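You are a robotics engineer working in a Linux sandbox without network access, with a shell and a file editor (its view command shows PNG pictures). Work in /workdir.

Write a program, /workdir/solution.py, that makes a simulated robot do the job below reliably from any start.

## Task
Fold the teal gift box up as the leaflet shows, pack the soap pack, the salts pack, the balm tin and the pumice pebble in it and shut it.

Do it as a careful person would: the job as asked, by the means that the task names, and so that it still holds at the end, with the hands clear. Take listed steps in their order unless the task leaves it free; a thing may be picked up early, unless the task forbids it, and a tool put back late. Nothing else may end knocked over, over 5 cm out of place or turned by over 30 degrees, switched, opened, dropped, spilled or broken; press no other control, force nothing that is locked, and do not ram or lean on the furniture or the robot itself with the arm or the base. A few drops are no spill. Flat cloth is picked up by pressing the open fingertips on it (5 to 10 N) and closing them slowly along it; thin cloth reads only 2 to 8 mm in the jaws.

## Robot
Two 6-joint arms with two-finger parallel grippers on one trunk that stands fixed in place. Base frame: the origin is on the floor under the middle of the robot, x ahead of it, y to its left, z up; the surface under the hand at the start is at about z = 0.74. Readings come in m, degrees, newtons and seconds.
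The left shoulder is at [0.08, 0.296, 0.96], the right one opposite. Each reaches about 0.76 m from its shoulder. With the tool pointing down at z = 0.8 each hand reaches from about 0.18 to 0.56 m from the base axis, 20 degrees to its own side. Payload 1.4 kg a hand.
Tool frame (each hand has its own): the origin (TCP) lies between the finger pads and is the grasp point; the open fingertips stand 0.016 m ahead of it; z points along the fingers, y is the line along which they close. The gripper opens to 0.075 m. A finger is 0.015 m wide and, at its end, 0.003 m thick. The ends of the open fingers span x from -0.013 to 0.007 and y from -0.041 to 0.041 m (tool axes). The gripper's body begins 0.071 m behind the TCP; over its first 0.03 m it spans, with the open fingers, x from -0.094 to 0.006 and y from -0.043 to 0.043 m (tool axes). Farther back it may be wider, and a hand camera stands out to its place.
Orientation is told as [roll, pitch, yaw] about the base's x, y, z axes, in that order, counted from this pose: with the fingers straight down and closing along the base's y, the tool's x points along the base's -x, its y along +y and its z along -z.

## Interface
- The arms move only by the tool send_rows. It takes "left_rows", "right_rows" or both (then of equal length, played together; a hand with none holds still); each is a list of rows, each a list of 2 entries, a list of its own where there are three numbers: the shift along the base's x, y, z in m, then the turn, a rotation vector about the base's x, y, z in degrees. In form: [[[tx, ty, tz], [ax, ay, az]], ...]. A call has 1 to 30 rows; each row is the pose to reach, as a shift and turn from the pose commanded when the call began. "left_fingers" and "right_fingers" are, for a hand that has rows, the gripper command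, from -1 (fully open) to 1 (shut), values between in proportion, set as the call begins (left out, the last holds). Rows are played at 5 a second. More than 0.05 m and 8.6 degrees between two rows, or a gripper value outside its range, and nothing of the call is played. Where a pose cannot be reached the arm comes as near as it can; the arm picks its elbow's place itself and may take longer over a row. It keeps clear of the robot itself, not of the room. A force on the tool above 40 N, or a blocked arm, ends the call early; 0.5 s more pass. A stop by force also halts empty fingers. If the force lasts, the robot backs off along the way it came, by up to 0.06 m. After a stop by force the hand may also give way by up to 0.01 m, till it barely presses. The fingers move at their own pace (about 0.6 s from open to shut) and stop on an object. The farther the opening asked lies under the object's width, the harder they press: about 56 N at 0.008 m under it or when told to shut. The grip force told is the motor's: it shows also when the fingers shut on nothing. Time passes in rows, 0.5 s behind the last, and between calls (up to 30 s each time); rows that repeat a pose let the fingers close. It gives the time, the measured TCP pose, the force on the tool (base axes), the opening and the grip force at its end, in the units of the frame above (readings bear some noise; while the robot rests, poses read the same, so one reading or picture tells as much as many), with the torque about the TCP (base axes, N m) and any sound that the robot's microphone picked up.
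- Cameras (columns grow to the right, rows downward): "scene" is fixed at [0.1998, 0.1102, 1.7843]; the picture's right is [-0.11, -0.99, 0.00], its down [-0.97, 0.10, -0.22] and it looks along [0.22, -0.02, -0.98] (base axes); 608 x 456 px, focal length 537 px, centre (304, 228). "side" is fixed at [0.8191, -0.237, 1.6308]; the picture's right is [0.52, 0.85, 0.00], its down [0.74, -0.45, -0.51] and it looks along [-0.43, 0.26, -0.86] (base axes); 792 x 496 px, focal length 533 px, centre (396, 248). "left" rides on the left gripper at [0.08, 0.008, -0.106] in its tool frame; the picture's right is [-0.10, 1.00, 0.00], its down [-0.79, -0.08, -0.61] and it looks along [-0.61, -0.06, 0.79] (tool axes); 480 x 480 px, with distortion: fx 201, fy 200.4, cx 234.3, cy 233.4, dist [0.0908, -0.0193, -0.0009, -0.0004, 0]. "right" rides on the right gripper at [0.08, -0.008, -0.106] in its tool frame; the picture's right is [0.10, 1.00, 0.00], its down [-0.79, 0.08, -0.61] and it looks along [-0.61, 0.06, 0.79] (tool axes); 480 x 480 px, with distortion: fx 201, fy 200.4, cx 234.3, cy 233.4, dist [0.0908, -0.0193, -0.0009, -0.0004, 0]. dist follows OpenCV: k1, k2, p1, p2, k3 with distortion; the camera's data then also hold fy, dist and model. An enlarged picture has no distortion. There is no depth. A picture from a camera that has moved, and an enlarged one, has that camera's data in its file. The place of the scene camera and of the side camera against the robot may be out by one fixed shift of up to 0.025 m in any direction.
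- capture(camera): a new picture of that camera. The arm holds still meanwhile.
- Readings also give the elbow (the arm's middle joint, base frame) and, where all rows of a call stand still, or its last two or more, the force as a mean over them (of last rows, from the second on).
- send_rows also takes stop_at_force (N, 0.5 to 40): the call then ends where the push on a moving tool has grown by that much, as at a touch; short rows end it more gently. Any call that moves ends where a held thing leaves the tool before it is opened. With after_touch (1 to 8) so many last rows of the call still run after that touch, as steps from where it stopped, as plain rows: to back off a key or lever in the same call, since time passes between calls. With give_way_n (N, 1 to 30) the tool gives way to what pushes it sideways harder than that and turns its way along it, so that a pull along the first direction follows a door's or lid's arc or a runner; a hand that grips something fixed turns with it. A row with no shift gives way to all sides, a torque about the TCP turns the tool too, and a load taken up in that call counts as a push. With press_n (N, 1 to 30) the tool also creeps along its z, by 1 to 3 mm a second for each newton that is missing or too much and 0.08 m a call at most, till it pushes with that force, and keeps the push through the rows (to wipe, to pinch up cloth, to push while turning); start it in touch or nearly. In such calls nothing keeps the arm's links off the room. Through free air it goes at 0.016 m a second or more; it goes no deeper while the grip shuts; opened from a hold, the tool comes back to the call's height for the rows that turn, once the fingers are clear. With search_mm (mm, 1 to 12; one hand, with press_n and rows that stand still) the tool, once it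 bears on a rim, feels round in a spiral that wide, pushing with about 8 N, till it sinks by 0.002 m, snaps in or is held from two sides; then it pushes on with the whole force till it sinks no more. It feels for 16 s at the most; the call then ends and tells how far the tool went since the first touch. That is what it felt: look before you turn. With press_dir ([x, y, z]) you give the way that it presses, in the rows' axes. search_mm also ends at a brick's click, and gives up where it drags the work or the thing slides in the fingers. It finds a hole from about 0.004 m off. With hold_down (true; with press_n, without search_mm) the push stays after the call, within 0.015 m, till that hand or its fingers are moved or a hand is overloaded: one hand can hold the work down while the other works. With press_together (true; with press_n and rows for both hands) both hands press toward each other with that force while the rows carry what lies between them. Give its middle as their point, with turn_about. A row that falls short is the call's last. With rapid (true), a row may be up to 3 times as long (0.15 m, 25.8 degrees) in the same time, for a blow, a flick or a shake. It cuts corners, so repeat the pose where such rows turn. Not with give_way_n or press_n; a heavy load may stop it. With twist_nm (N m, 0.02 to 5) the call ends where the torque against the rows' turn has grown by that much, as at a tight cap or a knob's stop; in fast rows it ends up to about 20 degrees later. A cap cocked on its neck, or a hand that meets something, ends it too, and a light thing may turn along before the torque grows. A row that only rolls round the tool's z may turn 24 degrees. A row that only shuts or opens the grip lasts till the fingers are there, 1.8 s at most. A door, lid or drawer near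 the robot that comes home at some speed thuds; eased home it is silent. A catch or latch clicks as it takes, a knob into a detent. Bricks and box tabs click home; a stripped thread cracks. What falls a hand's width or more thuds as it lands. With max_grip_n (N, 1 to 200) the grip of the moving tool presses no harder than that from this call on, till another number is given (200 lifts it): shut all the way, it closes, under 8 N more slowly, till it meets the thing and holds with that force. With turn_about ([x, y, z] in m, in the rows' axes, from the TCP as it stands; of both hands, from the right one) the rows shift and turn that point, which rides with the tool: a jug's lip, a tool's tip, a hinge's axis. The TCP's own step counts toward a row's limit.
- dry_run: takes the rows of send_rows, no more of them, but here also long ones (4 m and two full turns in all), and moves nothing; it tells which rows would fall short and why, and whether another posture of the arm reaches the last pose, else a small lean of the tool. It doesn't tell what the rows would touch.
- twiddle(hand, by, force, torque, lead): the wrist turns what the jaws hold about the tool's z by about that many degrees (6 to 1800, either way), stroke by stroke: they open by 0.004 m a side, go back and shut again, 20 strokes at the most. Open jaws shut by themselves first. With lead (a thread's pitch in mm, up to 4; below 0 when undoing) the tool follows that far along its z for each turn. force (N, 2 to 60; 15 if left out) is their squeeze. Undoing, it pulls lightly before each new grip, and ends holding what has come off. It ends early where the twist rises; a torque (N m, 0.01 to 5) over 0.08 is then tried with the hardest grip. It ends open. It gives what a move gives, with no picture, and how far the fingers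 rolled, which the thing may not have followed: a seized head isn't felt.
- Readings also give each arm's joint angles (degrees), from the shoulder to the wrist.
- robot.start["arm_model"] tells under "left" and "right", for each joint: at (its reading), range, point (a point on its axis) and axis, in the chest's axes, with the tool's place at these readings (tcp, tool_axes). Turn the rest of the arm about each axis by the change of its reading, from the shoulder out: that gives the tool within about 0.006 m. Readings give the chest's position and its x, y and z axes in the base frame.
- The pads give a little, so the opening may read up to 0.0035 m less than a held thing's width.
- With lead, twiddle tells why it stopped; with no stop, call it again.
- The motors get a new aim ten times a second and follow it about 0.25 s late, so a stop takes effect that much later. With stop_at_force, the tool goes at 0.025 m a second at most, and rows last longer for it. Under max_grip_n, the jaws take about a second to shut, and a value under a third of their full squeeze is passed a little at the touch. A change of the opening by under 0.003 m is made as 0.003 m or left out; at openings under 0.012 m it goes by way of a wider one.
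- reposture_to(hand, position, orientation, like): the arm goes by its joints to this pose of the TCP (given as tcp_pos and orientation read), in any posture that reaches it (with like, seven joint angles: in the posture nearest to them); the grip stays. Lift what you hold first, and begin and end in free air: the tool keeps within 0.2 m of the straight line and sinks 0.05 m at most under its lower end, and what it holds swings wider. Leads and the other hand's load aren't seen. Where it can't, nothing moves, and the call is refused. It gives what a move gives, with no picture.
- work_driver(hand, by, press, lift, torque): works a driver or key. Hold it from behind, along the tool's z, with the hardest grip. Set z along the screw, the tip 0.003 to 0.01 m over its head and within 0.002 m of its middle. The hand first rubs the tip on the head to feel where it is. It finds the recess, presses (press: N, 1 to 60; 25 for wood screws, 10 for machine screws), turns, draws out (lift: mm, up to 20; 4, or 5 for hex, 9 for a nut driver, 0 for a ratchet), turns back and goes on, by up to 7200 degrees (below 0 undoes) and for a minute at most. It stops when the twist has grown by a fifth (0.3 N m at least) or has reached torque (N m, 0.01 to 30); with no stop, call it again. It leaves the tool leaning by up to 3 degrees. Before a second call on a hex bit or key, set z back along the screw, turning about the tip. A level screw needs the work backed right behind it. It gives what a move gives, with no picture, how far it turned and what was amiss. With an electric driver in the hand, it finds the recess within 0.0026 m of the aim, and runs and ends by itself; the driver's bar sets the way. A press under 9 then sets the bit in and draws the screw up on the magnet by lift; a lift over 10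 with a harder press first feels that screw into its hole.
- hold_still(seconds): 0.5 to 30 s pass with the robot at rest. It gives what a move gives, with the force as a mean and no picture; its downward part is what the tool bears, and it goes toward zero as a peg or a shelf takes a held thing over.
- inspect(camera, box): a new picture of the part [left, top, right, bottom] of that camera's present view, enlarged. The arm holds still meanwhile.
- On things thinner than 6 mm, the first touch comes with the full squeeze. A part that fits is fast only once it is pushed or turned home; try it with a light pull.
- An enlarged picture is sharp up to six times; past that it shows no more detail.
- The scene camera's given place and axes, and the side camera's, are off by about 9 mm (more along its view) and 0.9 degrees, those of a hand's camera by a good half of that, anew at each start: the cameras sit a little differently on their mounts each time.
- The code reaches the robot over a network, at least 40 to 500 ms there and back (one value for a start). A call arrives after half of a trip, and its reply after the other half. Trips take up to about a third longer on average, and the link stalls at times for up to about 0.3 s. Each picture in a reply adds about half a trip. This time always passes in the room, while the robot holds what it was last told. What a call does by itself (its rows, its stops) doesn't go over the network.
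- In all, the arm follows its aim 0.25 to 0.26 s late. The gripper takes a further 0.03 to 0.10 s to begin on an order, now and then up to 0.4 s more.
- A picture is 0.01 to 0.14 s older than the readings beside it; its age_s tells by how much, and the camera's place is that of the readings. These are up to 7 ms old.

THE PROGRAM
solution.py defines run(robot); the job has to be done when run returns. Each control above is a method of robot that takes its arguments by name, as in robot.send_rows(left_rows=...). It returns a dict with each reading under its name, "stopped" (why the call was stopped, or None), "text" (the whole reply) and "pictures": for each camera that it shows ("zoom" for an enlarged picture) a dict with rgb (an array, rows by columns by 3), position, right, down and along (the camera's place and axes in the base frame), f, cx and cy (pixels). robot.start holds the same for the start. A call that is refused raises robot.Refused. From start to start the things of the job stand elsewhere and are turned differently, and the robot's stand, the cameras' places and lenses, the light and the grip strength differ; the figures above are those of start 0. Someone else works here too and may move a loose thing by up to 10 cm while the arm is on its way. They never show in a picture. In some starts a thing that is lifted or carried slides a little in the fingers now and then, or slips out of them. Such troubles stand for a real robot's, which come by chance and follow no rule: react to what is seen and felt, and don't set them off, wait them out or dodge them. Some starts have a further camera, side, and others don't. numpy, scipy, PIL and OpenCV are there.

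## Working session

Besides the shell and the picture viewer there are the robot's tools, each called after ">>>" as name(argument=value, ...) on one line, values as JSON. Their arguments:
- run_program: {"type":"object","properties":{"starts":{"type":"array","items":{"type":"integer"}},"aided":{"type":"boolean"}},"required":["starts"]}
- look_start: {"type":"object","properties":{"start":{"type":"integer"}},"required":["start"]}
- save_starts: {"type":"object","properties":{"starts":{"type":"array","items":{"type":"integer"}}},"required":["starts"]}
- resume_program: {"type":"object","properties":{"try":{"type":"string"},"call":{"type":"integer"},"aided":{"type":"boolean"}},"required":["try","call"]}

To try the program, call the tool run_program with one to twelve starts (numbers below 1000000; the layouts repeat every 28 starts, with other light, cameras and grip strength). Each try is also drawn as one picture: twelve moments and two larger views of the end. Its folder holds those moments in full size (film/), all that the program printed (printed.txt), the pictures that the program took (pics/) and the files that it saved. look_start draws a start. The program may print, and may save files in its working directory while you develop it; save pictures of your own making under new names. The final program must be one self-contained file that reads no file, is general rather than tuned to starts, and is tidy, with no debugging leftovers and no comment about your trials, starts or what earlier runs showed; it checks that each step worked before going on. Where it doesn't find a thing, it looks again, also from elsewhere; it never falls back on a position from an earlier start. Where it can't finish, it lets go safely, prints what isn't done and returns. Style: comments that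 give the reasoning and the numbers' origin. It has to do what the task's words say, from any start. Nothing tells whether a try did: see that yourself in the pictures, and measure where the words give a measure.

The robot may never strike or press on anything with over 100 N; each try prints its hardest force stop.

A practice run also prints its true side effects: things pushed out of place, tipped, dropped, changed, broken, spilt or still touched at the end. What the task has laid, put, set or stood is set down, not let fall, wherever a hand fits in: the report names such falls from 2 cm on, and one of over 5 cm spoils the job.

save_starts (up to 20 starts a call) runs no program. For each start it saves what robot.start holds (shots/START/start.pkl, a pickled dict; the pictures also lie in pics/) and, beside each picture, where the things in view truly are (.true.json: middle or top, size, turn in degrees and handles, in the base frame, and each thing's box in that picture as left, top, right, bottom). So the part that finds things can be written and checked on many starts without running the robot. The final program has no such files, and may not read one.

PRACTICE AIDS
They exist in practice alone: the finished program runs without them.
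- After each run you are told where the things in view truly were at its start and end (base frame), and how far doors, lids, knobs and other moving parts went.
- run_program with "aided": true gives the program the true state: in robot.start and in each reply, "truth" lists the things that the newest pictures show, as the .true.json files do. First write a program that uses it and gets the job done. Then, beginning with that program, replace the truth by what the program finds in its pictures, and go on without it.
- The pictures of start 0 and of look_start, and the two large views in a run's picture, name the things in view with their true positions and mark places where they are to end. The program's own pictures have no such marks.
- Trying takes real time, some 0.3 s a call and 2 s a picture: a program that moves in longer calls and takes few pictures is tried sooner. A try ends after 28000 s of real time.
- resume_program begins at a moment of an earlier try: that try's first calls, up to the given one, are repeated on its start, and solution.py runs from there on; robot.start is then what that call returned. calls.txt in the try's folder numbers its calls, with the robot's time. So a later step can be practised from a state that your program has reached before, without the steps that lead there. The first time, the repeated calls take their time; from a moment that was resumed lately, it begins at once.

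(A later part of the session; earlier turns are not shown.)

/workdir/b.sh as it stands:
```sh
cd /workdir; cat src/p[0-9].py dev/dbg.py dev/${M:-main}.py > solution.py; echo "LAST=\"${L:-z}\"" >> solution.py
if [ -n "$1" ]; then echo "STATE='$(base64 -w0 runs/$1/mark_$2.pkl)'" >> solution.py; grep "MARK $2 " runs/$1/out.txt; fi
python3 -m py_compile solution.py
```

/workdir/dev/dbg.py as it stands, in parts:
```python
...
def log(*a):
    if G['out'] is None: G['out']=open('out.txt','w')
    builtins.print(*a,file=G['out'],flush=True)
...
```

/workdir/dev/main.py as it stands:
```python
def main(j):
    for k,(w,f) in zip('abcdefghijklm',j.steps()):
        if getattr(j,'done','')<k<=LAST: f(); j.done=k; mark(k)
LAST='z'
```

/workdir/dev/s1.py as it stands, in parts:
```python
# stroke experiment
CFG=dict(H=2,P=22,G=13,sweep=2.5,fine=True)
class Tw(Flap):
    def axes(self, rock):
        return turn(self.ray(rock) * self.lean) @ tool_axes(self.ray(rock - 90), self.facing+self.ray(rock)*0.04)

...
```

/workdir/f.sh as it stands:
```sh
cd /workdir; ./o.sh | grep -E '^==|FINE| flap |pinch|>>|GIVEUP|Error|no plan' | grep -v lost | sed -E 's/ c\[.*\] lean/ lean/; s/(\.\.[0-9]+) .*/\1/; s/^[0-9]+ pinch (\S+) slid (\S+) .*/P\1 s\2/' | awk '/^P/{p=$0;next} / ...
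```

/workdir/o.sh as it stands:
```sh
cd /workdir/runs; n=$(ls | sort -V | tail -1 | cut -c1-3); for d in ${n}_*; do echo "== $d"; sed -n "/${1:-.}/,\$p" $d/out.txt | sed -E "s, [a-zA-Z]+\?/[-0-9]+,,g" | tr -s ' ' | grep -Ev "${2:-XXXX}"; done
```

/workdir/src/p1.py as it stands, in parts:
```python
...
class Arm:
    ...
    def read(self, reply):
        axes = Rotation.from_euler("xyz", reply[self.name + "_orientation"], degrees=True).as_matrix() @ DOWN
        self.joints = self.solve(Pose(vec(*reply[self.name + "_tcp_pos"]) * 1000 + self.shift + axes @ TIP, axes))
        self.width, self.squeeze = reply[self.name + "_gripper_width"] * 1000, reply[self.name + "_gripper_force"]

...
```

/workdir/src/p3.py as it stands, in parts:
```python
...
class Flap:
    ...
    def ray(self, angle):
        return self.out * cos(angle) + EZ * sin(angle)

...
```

```bash
cd /workdir && ./f.sh
```

```text
== 087_start22
19 flap lid flap right lean 0 0..60
flap sg 1.0 flap lean*sg 0.0
P-4.7 s9  -1.7/0.9 w59 g9 | -1.7/1.0 w58 g14 | 2.9/8.0 w58 g14 | 6.0/12.8 w58 g12 | 9.1/0.1 w42 g0 | 16.4/0.1 w28 g0
P-5.0 s8  -1.6/0.8 w57 g8 | -1.7/0.9 w57 g15 | 2.9/7.8 w57 g13 | 5.6/12.0 w57 g13 | 9.5/18.1 w56 g10 | 17.5/3.9 w36 g0
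P-3.1 s2  -1.4/4.8 w65 g4 | -0.2/6.9 w65 g14 | 2.8/12.2 w64 g13 | 5.7/17.2 w64 g11 | 10.4/24.1 w58 g7 | 19.7/35.3 w50 g8
55 flap lid flap right lean 0 0..60
79 flap far wing right lean 0 0..60
flap sg -1.0 flap lean*sg -0.0
P-4.7 s12  -1.1/2.8 w59 g9 | -1.1/3.1 w59 g9 | 3.4/9.9 w59 g13 | 4.1/0.1 w29 g0
P-4.2 s7  -1.2/2.8 w60 g8 | -0.8/3.8 w60 g14 | 3.3/10.2 w59 g13 | 4.6/0.1 w36 g0 | 7.3/0.2 w26 g0
P-4.0 s7  -1.3/2.6 w63 g4 | -0.6/4.2 w62 g14 | 2.9/9.7 w62 g12 | 3.8/0.2 w27 g0
114 flap far side left lean 0 0..60
flap sg 1.0 flap lean*sg 0.0
P-4.7 s13  -1.0/1.8 w53 g7 | -1.1/1.8 w53 g15 | 3.0/7.0 w53 g14 | 6.0/10.5 w53 g12 | 9.6/14.7 w52 g11 | 17.5/0.1 w36 g0
P-3.7 s6  -1.1/1.7 w58 g9 | -0.7/2.5 w58 g8 | 3.3/7.9 w58 g14 | 5.7/11.0 w58 g13 | 9.3/0.0 w51 g0 | 16.9/0.0 w36 g0
P-4.0 s7  -1.4/1.6 w55 g8 | -1.1/2.3 w55 g14 | 2.8/7.4 w55 g14 | 5.5/10.9 w55 g13 | 9.3/15.5 w55 g12 | 17.4/4.1 w37 g0
== 087_start24
19 flap lid flap right lean 6 0..40
flap sg 1.0 flap lean*sg 6.0
P-4.7 s5  -1.9/1.0 w59 g6 | -1.4/2.2 w59 g15 | 3.1/9.3 w58 g14 | 5.8/13.3 w58 g12 | 9.8/19.4 w58 g16 | 18.8/32.6 w55 g10
31 flap lid flap right lean 6 0..40
57 flap far wing right lean 0 0..60
flap sg 1.0 flap lean*sg 0.0
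P-4.7 s15  -1.3/2.8 w55 g11 | -1.1/3.2 w52 g11 | 3.3/9.5 w52 g9 | 6.2/13.9 w52 g9 | 9.6/19.0 w52 g14 | 19.1/30.1 w46 g8
73 flap far side left lean -6 0..60
flap sg 1.0 flap lean*sg -6.0
P-4.7 s9  -1.2/1.5 w60 g9 | -0.8/2.5 w59 g14 | 2.2/0.6 w37 g0
P-4.6 s12  -0.9/2.5 w56 g9 | -1.3/2.7 w56 g9 | 3.4/8.5 w55 g13 | 6.0/11.9 w55 g12 | 8.2/0.0 w35 g0
P-4.4 s10  -1.3/1.4 w56 g9 | -1.7/1.6 w56 g9 | 2.8/7.1 w55 g14 | 5.5/10.6 w55 g13 | 9.5/15.4 w54 g12 | 17.4/0.9 w37 g0
== 087_start3
19 flap lid flap right lean 0 0..55
flap sg 1.0 flap lean*sg 0.0
P-4.7 s7  -1.3/1.5 w60 g6 | 1.5/4.4 w45 g4 | 6.5/8.8 w38 g16 | 9.0/0.2 w31 g0 | 12.2/0.2 w28 g0
P-5.1 s9  -1.5/1.3 w58 g6 | 0.3/3.6 w43 g11 | 5.3/0.1 w27 g0
P-4.6 s8  -1.4/1.3 w58 g9 | -0.8/2.6 w58 g9 | 4.1/9.9 w57 g15 | 6.7/13.9 w57 g14 | 10.8/20.0 w57 g11 | 20.3/31.0 w49 g7
51 flap lid flap right lean 0 0..50
77 flap far wing right lean 0 0..60
flap sg -1.0 flap lean*sg -0.0
P-4.7 s11  -1.2/2.0 w53 g8 | -1.3/2.0 w53 g15 | 2.9/8.5 w53 g14 | 5.8/8.0 w52 g6 | 8.1/0.1 w32 g0 | 16.4/0.1 w26 g0
P-4.4 s11  -1.2/2.4 w53 g9 | -1.3/2.5 w53 g8 | 3.2/9.1 w53 g15 | 5.5/12.6 w53 g14 | 8.5/0.1 w37 g0 | 16.4/0.1 w29 g0
P-3.8 s11  -0.9/2.2 w53 g8 | -1.0/2.4 w53 g16 | 2.7/8.2 w53 g15 | 5.4/12.2 w53 g14 | 8.0/0.1 w33 g0 | 16.3/0.1 w26 g0
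117 flap far side left lean -6 0..60
flap sg 1.0 flap lean*sg -6.0
P-4.7 s15  -0.9/0.7 w56 g6 | -1.0/0.7 w55 g10 | 2.7/0.3 w40 g0 | 4.7/0.3 w36 g0
P-3.5 s7  -0.8/0.6 w63 g6 | -0.3/1.5 w62 g10 | 3.3/6.7 w62 g9 | 5.0/0.0 w38 g0
P-3.5 s4  -0.6/0.5 w64 g6 | -0.1/1.0 w63 g9 | 2.4/0.2 w45 g0 | 4.4/0.2 w35 g0
```

```bash
cd /workdir; python3 - <<'EOF'
s=open('dev/s1.py').read()
s=s.replace("G=14,sweep=2.0","G=13,sweep=2.5").replace("self.facing-self.ray(rock)*0.04","self.facing+self.ray(rock)*0.04")
s=s.replace("log('flap sg',sg,' flap lean*sg',flap.lean*sg); flap.lean=sg*max(flap.lean*sg,5) if flap.lean*sg>=0 else flap.lean","pass")
open('dev/s1.py','w').write(s)
EOF
M=s1 ./b.sh
```

```text
(no output)
```

>>> run_program(starts=[3,22,24], aided=true)

```text
start 3: the program ran to its end; ended at 231 s after 147 calls; force stops 0; side effects: none; picture: runs/088_start3/film.png
truly, at the start (base frame, m): teal gift box middle [0.45, 0.032, 0.741], turned 160.0 degrees; soap pack middle [0.411, 0.302, 0.751], turned -107.0 degrees; teal gift box inside top [0.449, 0.031, 0.743], turned 160.0 degrees; salts pack middle [0.565, -0.362, 0.751], turned -66.0 degrees; balm tin middle [0.365, -0.398, 0.75], turned 103.0 degrees; pumice pebble middle [0.524, 0.317, 0.751], turned 170.0 degrees; teal gift box right side middle [0.332, 0.075, 0.741], turned to 0.0 degrees (shut 90.0, open 0.0); teal gift box right front ear middle [0.372, 0.186, 0.741], turned to -0.0 degrees (shut 90.0, open 0.0); teal gift box right lid wing middle [0.262, -0.144, 0.741], turned to 0.0 degrees (shut 90.0, open 0.0); teal gift box lid middle [0.372, -0.18, 0.741], turned to 0.0 degrees (shut 90.0, open 0.0); teal gift box right back ear middle [0.292, -0.033, 0.741], turned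 to 0.0 degrees (shut 90.0, open 0.0); teal gift box lid flap middle [0.336, -0.28, 0.741], turned to 0.0 degrees (shut 90.0, open 0.0); teal gift box back wall middle [0.41, -0.076, 0.741], turned to -0.0 degrees (shut 90.0, open 0.0); teal gift box front wall middle [0.49, 0.141, 0.741], turned to -0.0 degrees (shut 90.0, open 0.0); teal gift box wall top middle [0.499, 0.167, 0.741], turned to -0.0 degrees (shut 90.0, open 0.0); teal gift box inner wall middle [0.508, 0.192, 0.741], turned to 0.0 degrees (shut 90.0, open 0.0)
truly, at the end (base frame, m): teal gift box middle [0.399, 0.056, 0.742], turned 180.0 degrees; soap pack middle [0.411, 0.302, 0.751], turned -107.0 degrees; teal gift box inside top [0.399, 0.054, 0.743], turned 180.0 degrees; salts pack middle [0.565, -0.362, 0.751], turned -66.0 degrees; balm tin middle [0.365, -0.398, 0.75], turned 103.0 degrees; pumice pebble middle [0.524, 0.317, 0.751], turned 170.0 degrees; teal gift box left front ear middle [0.525, 0.173, 0.745], turned to 0.1 degrees (shut 90.0, open 0.0); teal gift box left side middle [0.525, 0.055, 0.745], turned to 7.4 degrees (shut 90.0, open 0.0); teal gift box front wall middle [0.399, 0.172, 0.742], turned to 0.0 degrees (shut 90.0, open 0.0); teal gift box wall top middle [0.399, 0.199, 0.742], turned to -0.0 degrees (shut 90.0, open 0.0); teal gift box inner wall middle [0.4, 0.226, 0.742], turned to -0.0 degrees (shut 90.0, open 0.0); teal gift box left back ear middle [0.524, -0.06, 0.745], turned to 0.0 degrees (shut 90.0, open 0.0); teal gift box back wall middle [0.399, -0.06, 0.742], turned to -0.0 degrees (shut 90.0, open 0.0); teal gift box right front ear middle [0.274, 0.173, 0.742], turned to 0.0 degrees (shut 90.0, open 0.0); teal gift box right side middle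 [0.274, 0.056, 0.742], turned to 0.3 degrees (shut 90.0, open 0.0); teal gift box left lid wing middle [0.514, -0.174, 0.745], turned to 12.1 degrees (shut 90.0, open 0.0)
truly, parts that move: teal gift box right side turns from 90 (shut) to 0 (open) degrees: 0 at the start, 0 to 0.4 on the way, 0.3 at the end; teal gift box right front ear turns from 90 (shut) to 0 (open) degrees: -0 at the start, -0 to 0.1 on the way, 0 at the end; teal gift box right lid wing turns from 90 (shut) to 0 (open) degrees: 0 at the start, 0 to 0.1 on the way, 0.1 at the end; teal gift box lid turns from 90 (shut) to 0 (open) degrees: 0 at the start, -0.3 to 2.6 on the way, 0 at the end; teal gift box right back ear turns from 90 (shut) to 0 (open) degrees: 0 at the start, 0 to 0 on the way, 0 at the end; teal gift box lid flap turns from 90 (shut) to 0 (open) degrees: 0 at the start, 0 to 87 on the way, 48.1 at the end; teal gift box back wall turns from 90 (shut) to 0 (open) degrees: -0 at the start, -0.1 to 0.8 on the way, -0 at the end; teal gift box front wall turns from 90 (shut) to 0 (open) degrees: -0 at the start, -0 to -0 on the way, 0 at the end

start 22: the program ran to its end; ended at 202 s after 130 calls; force stops 0; side effects: none; picture: runs/088_start22/film.png
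truly, at the start (base frame, m): teal gift box middle [0.43, 0.069, 0.741], turned -173.0 degrees; soap pack middle [0.377, 0.339, 0.751], turned -71.0 degrees; teal gift box inside top [0.43, 0.067, 0.743], turned -173.0 degrees; salts pack middle [0.491, -0.369, 0.751], turned -45.0 degrees; balm tin middle [0.377, -0.358, 0.75], turned -64.0 degrees; pumice pebble middle [0.473, 0.397, 0.751], turned 128.0 degrees; teal gift box right front ear middle [0.29, 0.169, 0.741], turned to -0.0 degrees (shut 90.0, open 0.0); teal gift box right side middle [0.305, 0.053, 0.741], turned to 0.0 degrees (shut 90.0, open 0.0); teal gift box front wall middle [0.415, 0.184, 0.741], turned to -0.0 degrees (shut 90.0, open 0.0); teal gift box wall top middle [0.411, 0.211, 0.741], turned to -0.0 degrees (shut 90.0, open 0.0); teal gift box right back ear middle [0.32, -0.061, 0.741], turned to 0.0 degrees (shut 90.0, open 0.0); teal gift box inner wall middle [0.408, 0.238, 0.741], turned to 0.0 degrees (shut 90.0, open 0.0); teal gift box right lid wing middle [0.344, -0.173, 0.741], turned to 0.0 degrees (shut 90.0, open 0.0); teal gift box back wall middle [0.445, -0.046, 0.741], turned to -0.0 degrees (shut 90.0, open 0.0); teal gift box left front ear middle [0.539, 0.202, 0.741], turned to -0.0 degrees (shut 90.0, open 0.0); teal gift box lid middle [0.459, -0.155, 0.741], turned to 0.0 degrees (shut 90.0, open 0.0)
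truly, at the end (base frame, m): teal gift box middle [0.4, 0.055, 0.742], turned -180.0 degrees; soap pack middle [0.377, 0.339, 0.751], turned -71.0 degrees; teal gift box inside top [0.4, 0.053, 0.743], turned -180.0 degrees; salts pack middle [0.491, -0.369, 0.751], turned -45.0 degrees; balm tin middle [0.377, -0.358, 0.75], turned -64.0 degrees; pumice pebble middle [0.473, 0.397, 0.751], turned 128.0 degrees; teal gift box left front ear middle [0.526, 0.173, 0.742], turned to 0.0 degrees (shut 90.0, open 0.0); teal gift box left side middle [0.526, 0.055, 0.742], turned to 0.0 degrees (shut 90.0, open 0.0); teal gift box front wall middle [0.4, 0.171, 0.742], turned to 0.0 degrees (shut 90.0, open 0.0); teal gift box wall top middle [0.4, 0.198, 0.742], turned to 0.0 degrees (shut 90.0, open 0.0); teal gift box inner wall middle [0.4, 0.225, 0.742], turned to -0.0 degrees (shut 90.0, open 0.0); teal gift box left back ear middle [0.526, -0.06, 0.742], turned to 0.0 degrees (shut 90.0, open 0.0); teal gift box back wall middle [0.4, -0.061, 0.741], turned to -0.0 degrees (shut 90.0, open 0.0); teal gift box right front ear middle [0.275, 0.173, 0.742], turned to 0.0 degrees (shut 90.0, open 0.0); teal gift box right side middle [0.274, 0.055, 0.742], turned to 0.2 degrees (shut 90.0, open 0.0); gift box leaflet middle [0.796, 0.033, 0.873], turned -91.0 degrees
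truly, parts that move: teal gift box right front ear turns from 90 (shut) to 0 (open) degrees: -0 at the start, -0 to -0 on the way, 0 at the end; teal gift box right side turns from 90 (shut) to 0 (open) degrees: 0 at the start, 0 to 0.2 on the way, 0.2 at the end; teal gift box front wall turns from 90 (shut) to 0 (open) degrees: -0 at the start, -0 to -0 on the way, 0 at the end; teal gift box wall top turns from 90 (shut) to 0 (open) degrees: -0 at the start, -0 to -0 on the way, 0 at the end; teal gift box right back ear turns from 90 (shut) to 0 (open) degrees: 0 at the start, 0 to 0 on the way, -0 at the end; teal gift box inner wall turns from 90 (shut) to 0 (open) degrees: 0 at the start, 0 to 0 on the way, -0 at the end; teal gift box right lid wing turns from 90 (shut) to 0 (open) degrees: 0 at the start, 0 to 0.3 on the way, 0.3 at the end; teal gift box back wall turns from 90 (shut) to 0 (open) degrees: -0 at the start, -0.1 to -0 on the way, -0 at the end

start 24: the program ran to its end; ended at 248 s after 140 calls; force stops 0; side effects: none; picture: runs/088_start24/film.png
truly, at the start (base frame, m): teal gift box middle [0.494, 0.148, 0.741], turned 165.0 degrees; soap pack middle [0.398, 0.403, 0.751], turned -25.0 degrees; teal gift box inside top [0.494, 0.146, 0.743], turned 165.0 degrees; salts pack middle [0.584, -0.344, 0.751], turned -179.0 degrees; balm tin middle [0.476, -0.36, 0.75], turned 24.0 degrees; pumice pebble middle [0.586, 0.394, 0.751], turned -68.0 degrees; teal gift box right side middle [0.373, 0.181, 0.741], turned to 0.0 degrees (shut 90.0, open 0.0); teal gift box right back ear middle [0.343, 0.069, 0.741], turned to 0.0 degrees (shut 90.0, open 0.0); teal gift box right front ear middle [0.404,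 0.294, 0.741], turned to -0.0 degrees (shut 90.0, open 0.0); teal gift box right lid wing middle [0.323, -0.044, 0.741], turned to 0.0 degrees (shut 90.0, open 0.0); teal gift box back wall middle [0.464, 0.036, 0.741], turned to -0.0 degrees (shut 90.0, open 0.0); teal gift box front wall middle [0.524, 0.26, 0.741], turned to -0.0 degrees (shut 90.0, open 0.0); teal gift box wall top middle [0.531, 0.286, 0.741], turned to -0.0 degrees (shut 90.0, open 0.0); teal gift box lid flap middle [0.408, -0.173, 0.741], turned to 0.0 degrees (shut 90.0, open 0.0); teal gift box lid middle [0.435, -0.071, 0.741], turned to 0.0 degrees (shut 90.0, open 0.0); teal gift box inner wall middle [0.538, 0.312, 0.741], turned to 0.0 degrees (shut 90.0, open 0.0)
truly, at the end (base frame, m): teal gift box middle [0.404, 0.056, 0.742], turned -179.0 degrees; soap pack middle [0.398, 0.403, 0.751], turned -25.0 degrees; teal gift box inside top [0.404, 0.054, 0.743], turned -179.0 degrees; salts pack middle [0.584, -0.344, 0.751], turned -179.0 degrees; balm tin middle [0.476, -0.36, 0.75], turned 24.0 degrees; pumice pebble middle [0.586, 0.394, 0.751], turned -68.0 degrees; teal gift box left front ear middle [0.528, 0.175, 0.745], turned to 0.0 degrees (shut 90.0, open 0.0); teal gift box left side middle [0.529, 0.057, 0.745], turned to 7.4 degrees (shut 90.0, open 0.0); teal gift box front wall middle [0.403, 0.172, 0.742], turned to 0.0 degrees (shut 90.0, open 0.0); teal gift box wall top middle [0.403, 0.199, 0.742], turned to -0.0 degrees (shut 90.0, open 0.0); teal gift box inner wall middle [0.402, 0.226, 0.742], turned to 0.0 degrees (shut 90.0, open 0.0); teal gift box left back ear middle [0.53, -0.058, 0.745], turned to 0.0 degrees (shut 90.0, open 0.0); teal gift box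 back wall middle [0.405, -0.06, 0.742], turned to -0.0 degrees (shut 90.0, open 0.0); teal gift box right front ear middle [0.277, 0.172, 0.741], turned to -0.0 degrees (shut 90.0, open 0.0); teal gift box right side middle [0.278, 0.055, 0.742], turned to 0.0 degrees (shut 90.0, open 0.0); teal gift box left lid wing middle [0.522, -0.172, 0.742], turned to 0.1 degrees (shut 90.0, open 0.0)
truly, parts that move: teal gift box right side turns from 90 (shut) to 0 (open) degrees: 0 at the start, 0 to 0 on the way, 0 at the end; teal gift box right back ear turns from 90 (shut) to 0 (open) degrees: 0 at the start, 0 to 0 on the way, 0 at the end; teal gift box right front ear turns from 90 (shut) to 0 (open) degrees: -0 at the start, -0 to -0 on the way, -0 at the end; teal gift box right lid wing turns from 90 (shut) to 0 (open) degrees: 0 at the start, 0 to 0.2 on the way, 0.2 at the end; teal gift box back wall turns from 90 (shut) to 0 (open) degrees: -0 at the start, -0.1 to -0 on the way, -0 at the end; teal gift box front wall turns from 90 (shut) to 0 (open) degrees: -0 at the start, -0 to -0 on the way, 0 at the end; teal gift box wall top turns from 90 (shut) to 0 (open) degrees: -0 at the start, -0 to -0 on the way, -0 at the end; teal gift box lid flap turns from 90 (shut) to 0 (open) degrees: 0 at the start, 0 to 88.9 on the way, 50.1 at the end
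```

```bash
cd /workdir && ./f.sh
```

```text
== 088_start22
19 flap lid flap right lean 0 0..60
P-4.7 s2  -2.0/0.2 w64 g9 | -1.3/1.5 w64 g8 | 3.0/8.6 w63 g15 | 5.7/13.1 w63 g12 | 9.5/19.3 w62 g10 | 17.4/4.8 w41 g0
31 flap lid flap right lean 0 0..60
57 flap far wing right lean 0 0..60
P-4.7 s11  -0.8/3.1 w54 g8 | -0.9/3.3 w54 g8 | 3.0/9.4 w53 g14 | 5.9/13.6 w53 g13 | 8.5/0.7 w33 g0 | 16.5/0.7 w26 g0
P-3.7 s6  -0.7/3.6 w63 g6 | 0.1/5.5 w62 g15 | 3.1/11.0 w62 g13 | 5.8/15.5 w62 g11 | 8.7/1.2 w43 g0 | 15.6/1.2 w26 g0
P-3.4 s3  -0.4/4.6 w63 g9 | 0.6/6.7 w63 g8 | 3.1/11.5 w63 g14 | 6.1/16.8 w62 g12 | 9.9/23.0 w62 g9 | 17.7/11.4 w45 g0
97 flap far side left lean -6 0..60
P-4.7 s13  -1.3/1.1 w56 g8 | -1.2/1.7 w54 g10 | 2.8/7.0 w54 g9 | 5.7/10.4 w54 g9 | 8.4/0.0 w35 g0
P-3.9 s10  -0.5/2.2 w56 g6 | -0.8/2.4 w54 g10 | 2.5/6.7 w54 g10 | 5.8/10.0 w54 g8 | 8.2/0.0 w36 g0
P-4.1 s9  -0.8/1.9 w56 g8 | -1.0/2.2 w55 g10 | 2.5/6.7 w55 g9 | 5.4/10.1 w54 g8 | 8.2/0.0 w38 g0
== 088_start24
19 flap lid flap right lean 6 0..40
P-4.7 s4  -1.5/1.5 w60 g6 | -0.9/2.7 w60 g10 | 2.6/0.4 w39 g0 | 4.0/0.4 w27 g0
P-4.1 s-2  -1.6/1.4 w65 g7 | -0.5/3.7 w65 g10 | 2.6/0.4 w44 g0 | 3.5/0.4 w29 g0
P-5.2 s5  -1.6/1.5 w57 g6 | -1.7/1.6 w57 g10 | 2.9/0.7 w45 g0 | 4.1/0.7 w30 g0
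49 flap lid flap right lean 6 0..40
85 flap far wing right lean 0 0..60
P-4.7 s13  -0.7/3.9 w55 g13 | -0.2/4.7 w53 g11 | 3.7/10.5 w52 g10 | 5.1/0.1 w28 g0
P-2.2 s4  0.6/5.7 w65 g14 | 1.8/7.8 w63 g12 | 3.7/11.2 w63 g11 | 5.6/0.1 w47 g0 | 7.8/0.1 w28 g0
P-2.6 s1  0.3/4.7 w70 g5 | 1.6/7.3 w69 g15 | 3.8/11.5 w69 g12 | 6.0/0.1 w56 g0 | 7.5/0.1 w30 g0
121 flap far side left lean -6 0..60
P-3.3 s16  0.7/4.2 w56 g9 | 0.1/4.2 w56 g8 | 2.7/7.5 w55 g8 | 5.9/11.4 w55 g15 | 9.5/15.8 w55 g13 | 17.8/26.0 w54 g10
== 088_start3
19 flap lid flap right lean 0 0..55
P-4.7 s5  -1.4/1.1 w63 g6 | -0.0/3.5 w62 g16 | 3.8/9.9 w62 g14 | 6.8/14.6 w62 g12 | 9.2/0.0 w35 g0 | 17.1/0.0 w29 g0
P-4.9 s16  -0.2/3.4 w51 g18 | 0.9/4.2 w39 g6 | 5.0/8.5 w35 g15 | 8.0/11.4 w35 g15 | 12.1/0.1 w28 g0
P-3.6 s13  0.2/4.0 w55 g19 | 0.1/4.1 w55 g12 | 3.3/8.7 w55 g11 | 6.3/12.5 w54 g9 | 9.3/0.4 w35 g0 | 17.1/0.4 w28 g0
54 flap lid flap right lean 0 0..55
96 flap far wing right lean 0 0..60
P-4.7 s11  -0.8/3.0 w55 g9 | -0.7/3.5 w55 g8 | 3.0/9.3 w54 g16 | 6.0/13.9 w54 g15 | 9.8/19.2 w54 g13 | 17.0/3.3 w29 g0
P-2.6 s4  0.3/6.5 w62 g9 | 1.1/8.3 w62 g8 | 3.1/12.0 w62 g15 | 5.7/16.5 w61 g14 | 9.5/21.9 w61 g11 | 16.8/12.1 w27 g0
124 flap far side left lean -6 0..60
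P-4.7 s14  -1.2/1.0 w55 g4 | -1.3/1.3 w54 g10 | 3.0/6.9 w54 g9 | 5.8/10.3 w53 g8 | 8.5/0.0 w38 g0
P-3.8 s6  -0.8/1.7 w59 g9 | -0.8/2.4 w59 g9 | 2.7/7.4 w58 g11 | 5.1/10.2 w57 g10 | 9.0/15.1 w57 g9 | 18.2/25.4 w54 g8
```

```bash
cd /workdir; cat dev/o.py dev/rep.py; cat dev/f.py; cat ff.sh; tail -22 runs/080_start3/out.txt | cut -c1-140; grep edge runs/080_start*/out.txt
```

```text
import pickle,time,sys,os
for f in ('src/p1','src/p2','src/p3','dev/dbg'):
    if os.path.exists(f'/workdir/{f}.py'): exec(compile(open(f'/workdir/{f}.py').read(),f'/workdir/{f}.py','exec'))
class Fake: pass
r=Fake(); r.start=pickle.load(open('/workdir/shots/0/start.pkl','rb')); m=Motion(r)
class F:
    def __init__(s,p): s.p='/workdir/src/%s.py'%p; s.s=open(s.p).read()
    def __call__(s,a,b):
        assert s.s.count(a)==1,(s.s.count(a),a)
        s.s=s.s.replace(a,b); open(s.p,'w').write(s.s)
    def between(s,a,b,new):
        i=s.s.index(a); k=s.s.index(b,i) if b else len(s.s); s.s=s.s[:i]+new+s.s[k:]; open(s.p,'w').write(s.s)
# offline kinematic run: python3 dev/f.py START...   (no physics, no pictures)
exec(open('/workdir/dev/o.py').read()); exec(open('/workdir/dev/main.py').read())
import json; G["an"]={}
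def log(*a): pass
VERBOSE=V='-v' in sys.argv
def note(s,on=True):
    if on and (V or s.startswith(('route','hold'))): print('  ',s)
tip=where=snap=mark=keep=seen=lambda *a,**k:None
def play(self,tracks,width=None,squeeze=200,wait=0):
    for a,t in tracks.items():
        sl=min(a.slack(q) for q,_ in t); cl=min(a.clearance(q+a.wound(q,l),a.width,self.other(a).present_balls()) for q,l in t[::2])
        if sl<-1 or cl<-3: print('   !!',[f.name+':%d'%f.lineno for f in traceback.extract_stack() if f.name not in('go','move','play','main','<module>')],'slack %.0f clear %.0f'%(sl,cl))
        a.joints=a.aim=a.command=t[-1][0]; a.squeeze=50; a.load=t[-1][1]
        if width is not None: a.width=max(width,48 if squeeze==GENTLE and width==0 else 2.5)
    G['t']+=(len(t)+wait)/5+.8; return True
Motion.play=play
def look(self,arm,slid=0,moved=()):
    who=traceback.extract_stack()[-2].name; up=sys._getframe(2).f_locals
    for sh in moved:
        for n in sh[0]:
            self.box[n]={'pry':30,'let_go':4 if n=='back wall' else .56*up.get('most',85),'turn_ear':.56*G.get('top',0) if 'ear' in n else 84,'flatten':98,'roll_front':90,'shut':90}.get(who,sh[len(sh)//2][n])
    return True
Job.dwell=lambda s:None; Sight.take=lambda *a:None; Sight.update=lambda *a:0; Sight.matched=1
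def find_things(*a): return {} if a[-1] is True else G['job'].things
_g=Job.gather_front
def gf(s,f): _g(s,f); s.motion.clicks+=2; return True
Job.gather_front=gf
_c=Job.carry
def carry(s,p): G['cs']=G.get('cs','')+' %s%s'%(sys._getframe(1).f_locals.get('what'),tuple(p)); _c(s,p)
Job.carry=carry; Job.look=look; Job.bite=lambda s,f,p:(f.dip,0)
for s in [int(a) for a in sys.argv[1:] if a.isdigit()]:
    r.start=pickle.load(open(f'shots/{s}/start.pkl','rb')); j=G['job']=Job(r); T={}; G['t']=0; G['packed']=set(); G['cs']=''
    for cam in('scene','side','left','right'):
        for k in (s,s+28):
            if os.path.exists(f:=f'shots/{k}/pics/000_{cam}.true.json'): T.update({t['name']:t for t in json.load(open(f))['things']})
    def fb():
        j.park(*j.arms); j.box.numbers[:3]=truebox({'truth':T.values()})[0]; j.back=j.box.numbers[0]+215; j.edge={0:202,1:213,5:257,6:270,7:255,13:205,14:267,15:319,22:258,25:309}.get(s,j.box.numbers[0]-185-s%4*15)
    def sv(): j.stand_clear(); j.things={n:Sighting(0,vec(*T[n]['centre'][:2],.74)*1000,T[n]['yaw']) for n in THINGS if n in T and n not in G['packed']}
    j.find_blank=fb; j.survey=sv
    try: main(j); print(s,'ok',j.edge,j.box.numbers[:3],'T%.0f'%G['t'],G.pop('cs',''))
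    except GiveUp as e: print(s,'GIVEUP',e,j.edge,j.box.numbers[:3])
cd /workdir; export OPENBLAS_NUM_THREADS=1; (python3 dev/f.py $(seq 0 ${1:-1} 13) > /tmp/f1 2>&1 & python3 dev/f.py $(seq 14 ${1:-1} 27) > /tmp/f2 2>&1; wait); cat /tmp/f1 /tmp/f2 | tr -s ' ' | tr -d "'" | cut -c1-170 > /tmp/f; grep -E '^[0-9]+ ' /tmp/f; grep -vE '^[0-9]+ ' /tmp/f | sed 's/slack.*//' | sort | uniq -c | sort -rn | head -20
406 down w67 g0 t-2 I(-19 -1) fW6/6 nbe90/89
407 pinch -1.5 slid 0 w56 g7 t3 I(-18 -1) fW11/6
408 rock w28 g0 t53 I(-5 -2) fW22/6
414 down w67 g0 t-2 I(-18 -1) fW22/21 nbe90/88
415 pinch -1.5 slid 1 w53 g5 t-2 I(-16 -1) fW22/21
416 rock w26 g0 t53 I(-8 -0) fW22/21
422 down w66 g0 t-2 I(-18 -1) 
423 pinch -1.5 slid -0 w55 g5 t-3 I(-18 -1) 
  >> 424 row 15 (right): lost
424 rock w24 g0 t54 I(-6 3) fW23/21
429 down w66 g0 t-2 I(-20 -1) bw6/4
430 pinch -1.5 slid 1 w55 g4 t-2 I(-19 -1) 
431 rock w37 g6 t54 I(-12 -1) fW63/22
436 flap far wing right c[  97. -220.] f[ 0. -1.] lean 0 0..34 bw6/5 fW31/30
442 up w15 g6 t1 I(4 13) fW58/30 nbe90/89
443 grasp w2 g52 t-0 I(-2 19) fW90/30
444 over w2 g52 t34 I(-14 14) fW125/30
449 free B[-8  1  0] bw8/9 fW65/65
458 flat w15 g0 t35 I(-39 0) fW156/64
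463 flattened B[-8  2  0] bw8/8 fW94/95
MARK i 463 T991 [401.  81. -26.]
GIVEUP the box is out of reach
runs/080_start1/out.txt:12 edge 211.0 B[ 2 -6 -1] 
runs/080_start24/out.txt:12 edge 301.0 B[4 1 0] 
runs/080_start3/out.txt:12 edge 267.0 B[-7 -1  0] 
runs/080_start9/out.txt:12 edge 259.0 B[-2  1  0] 
```

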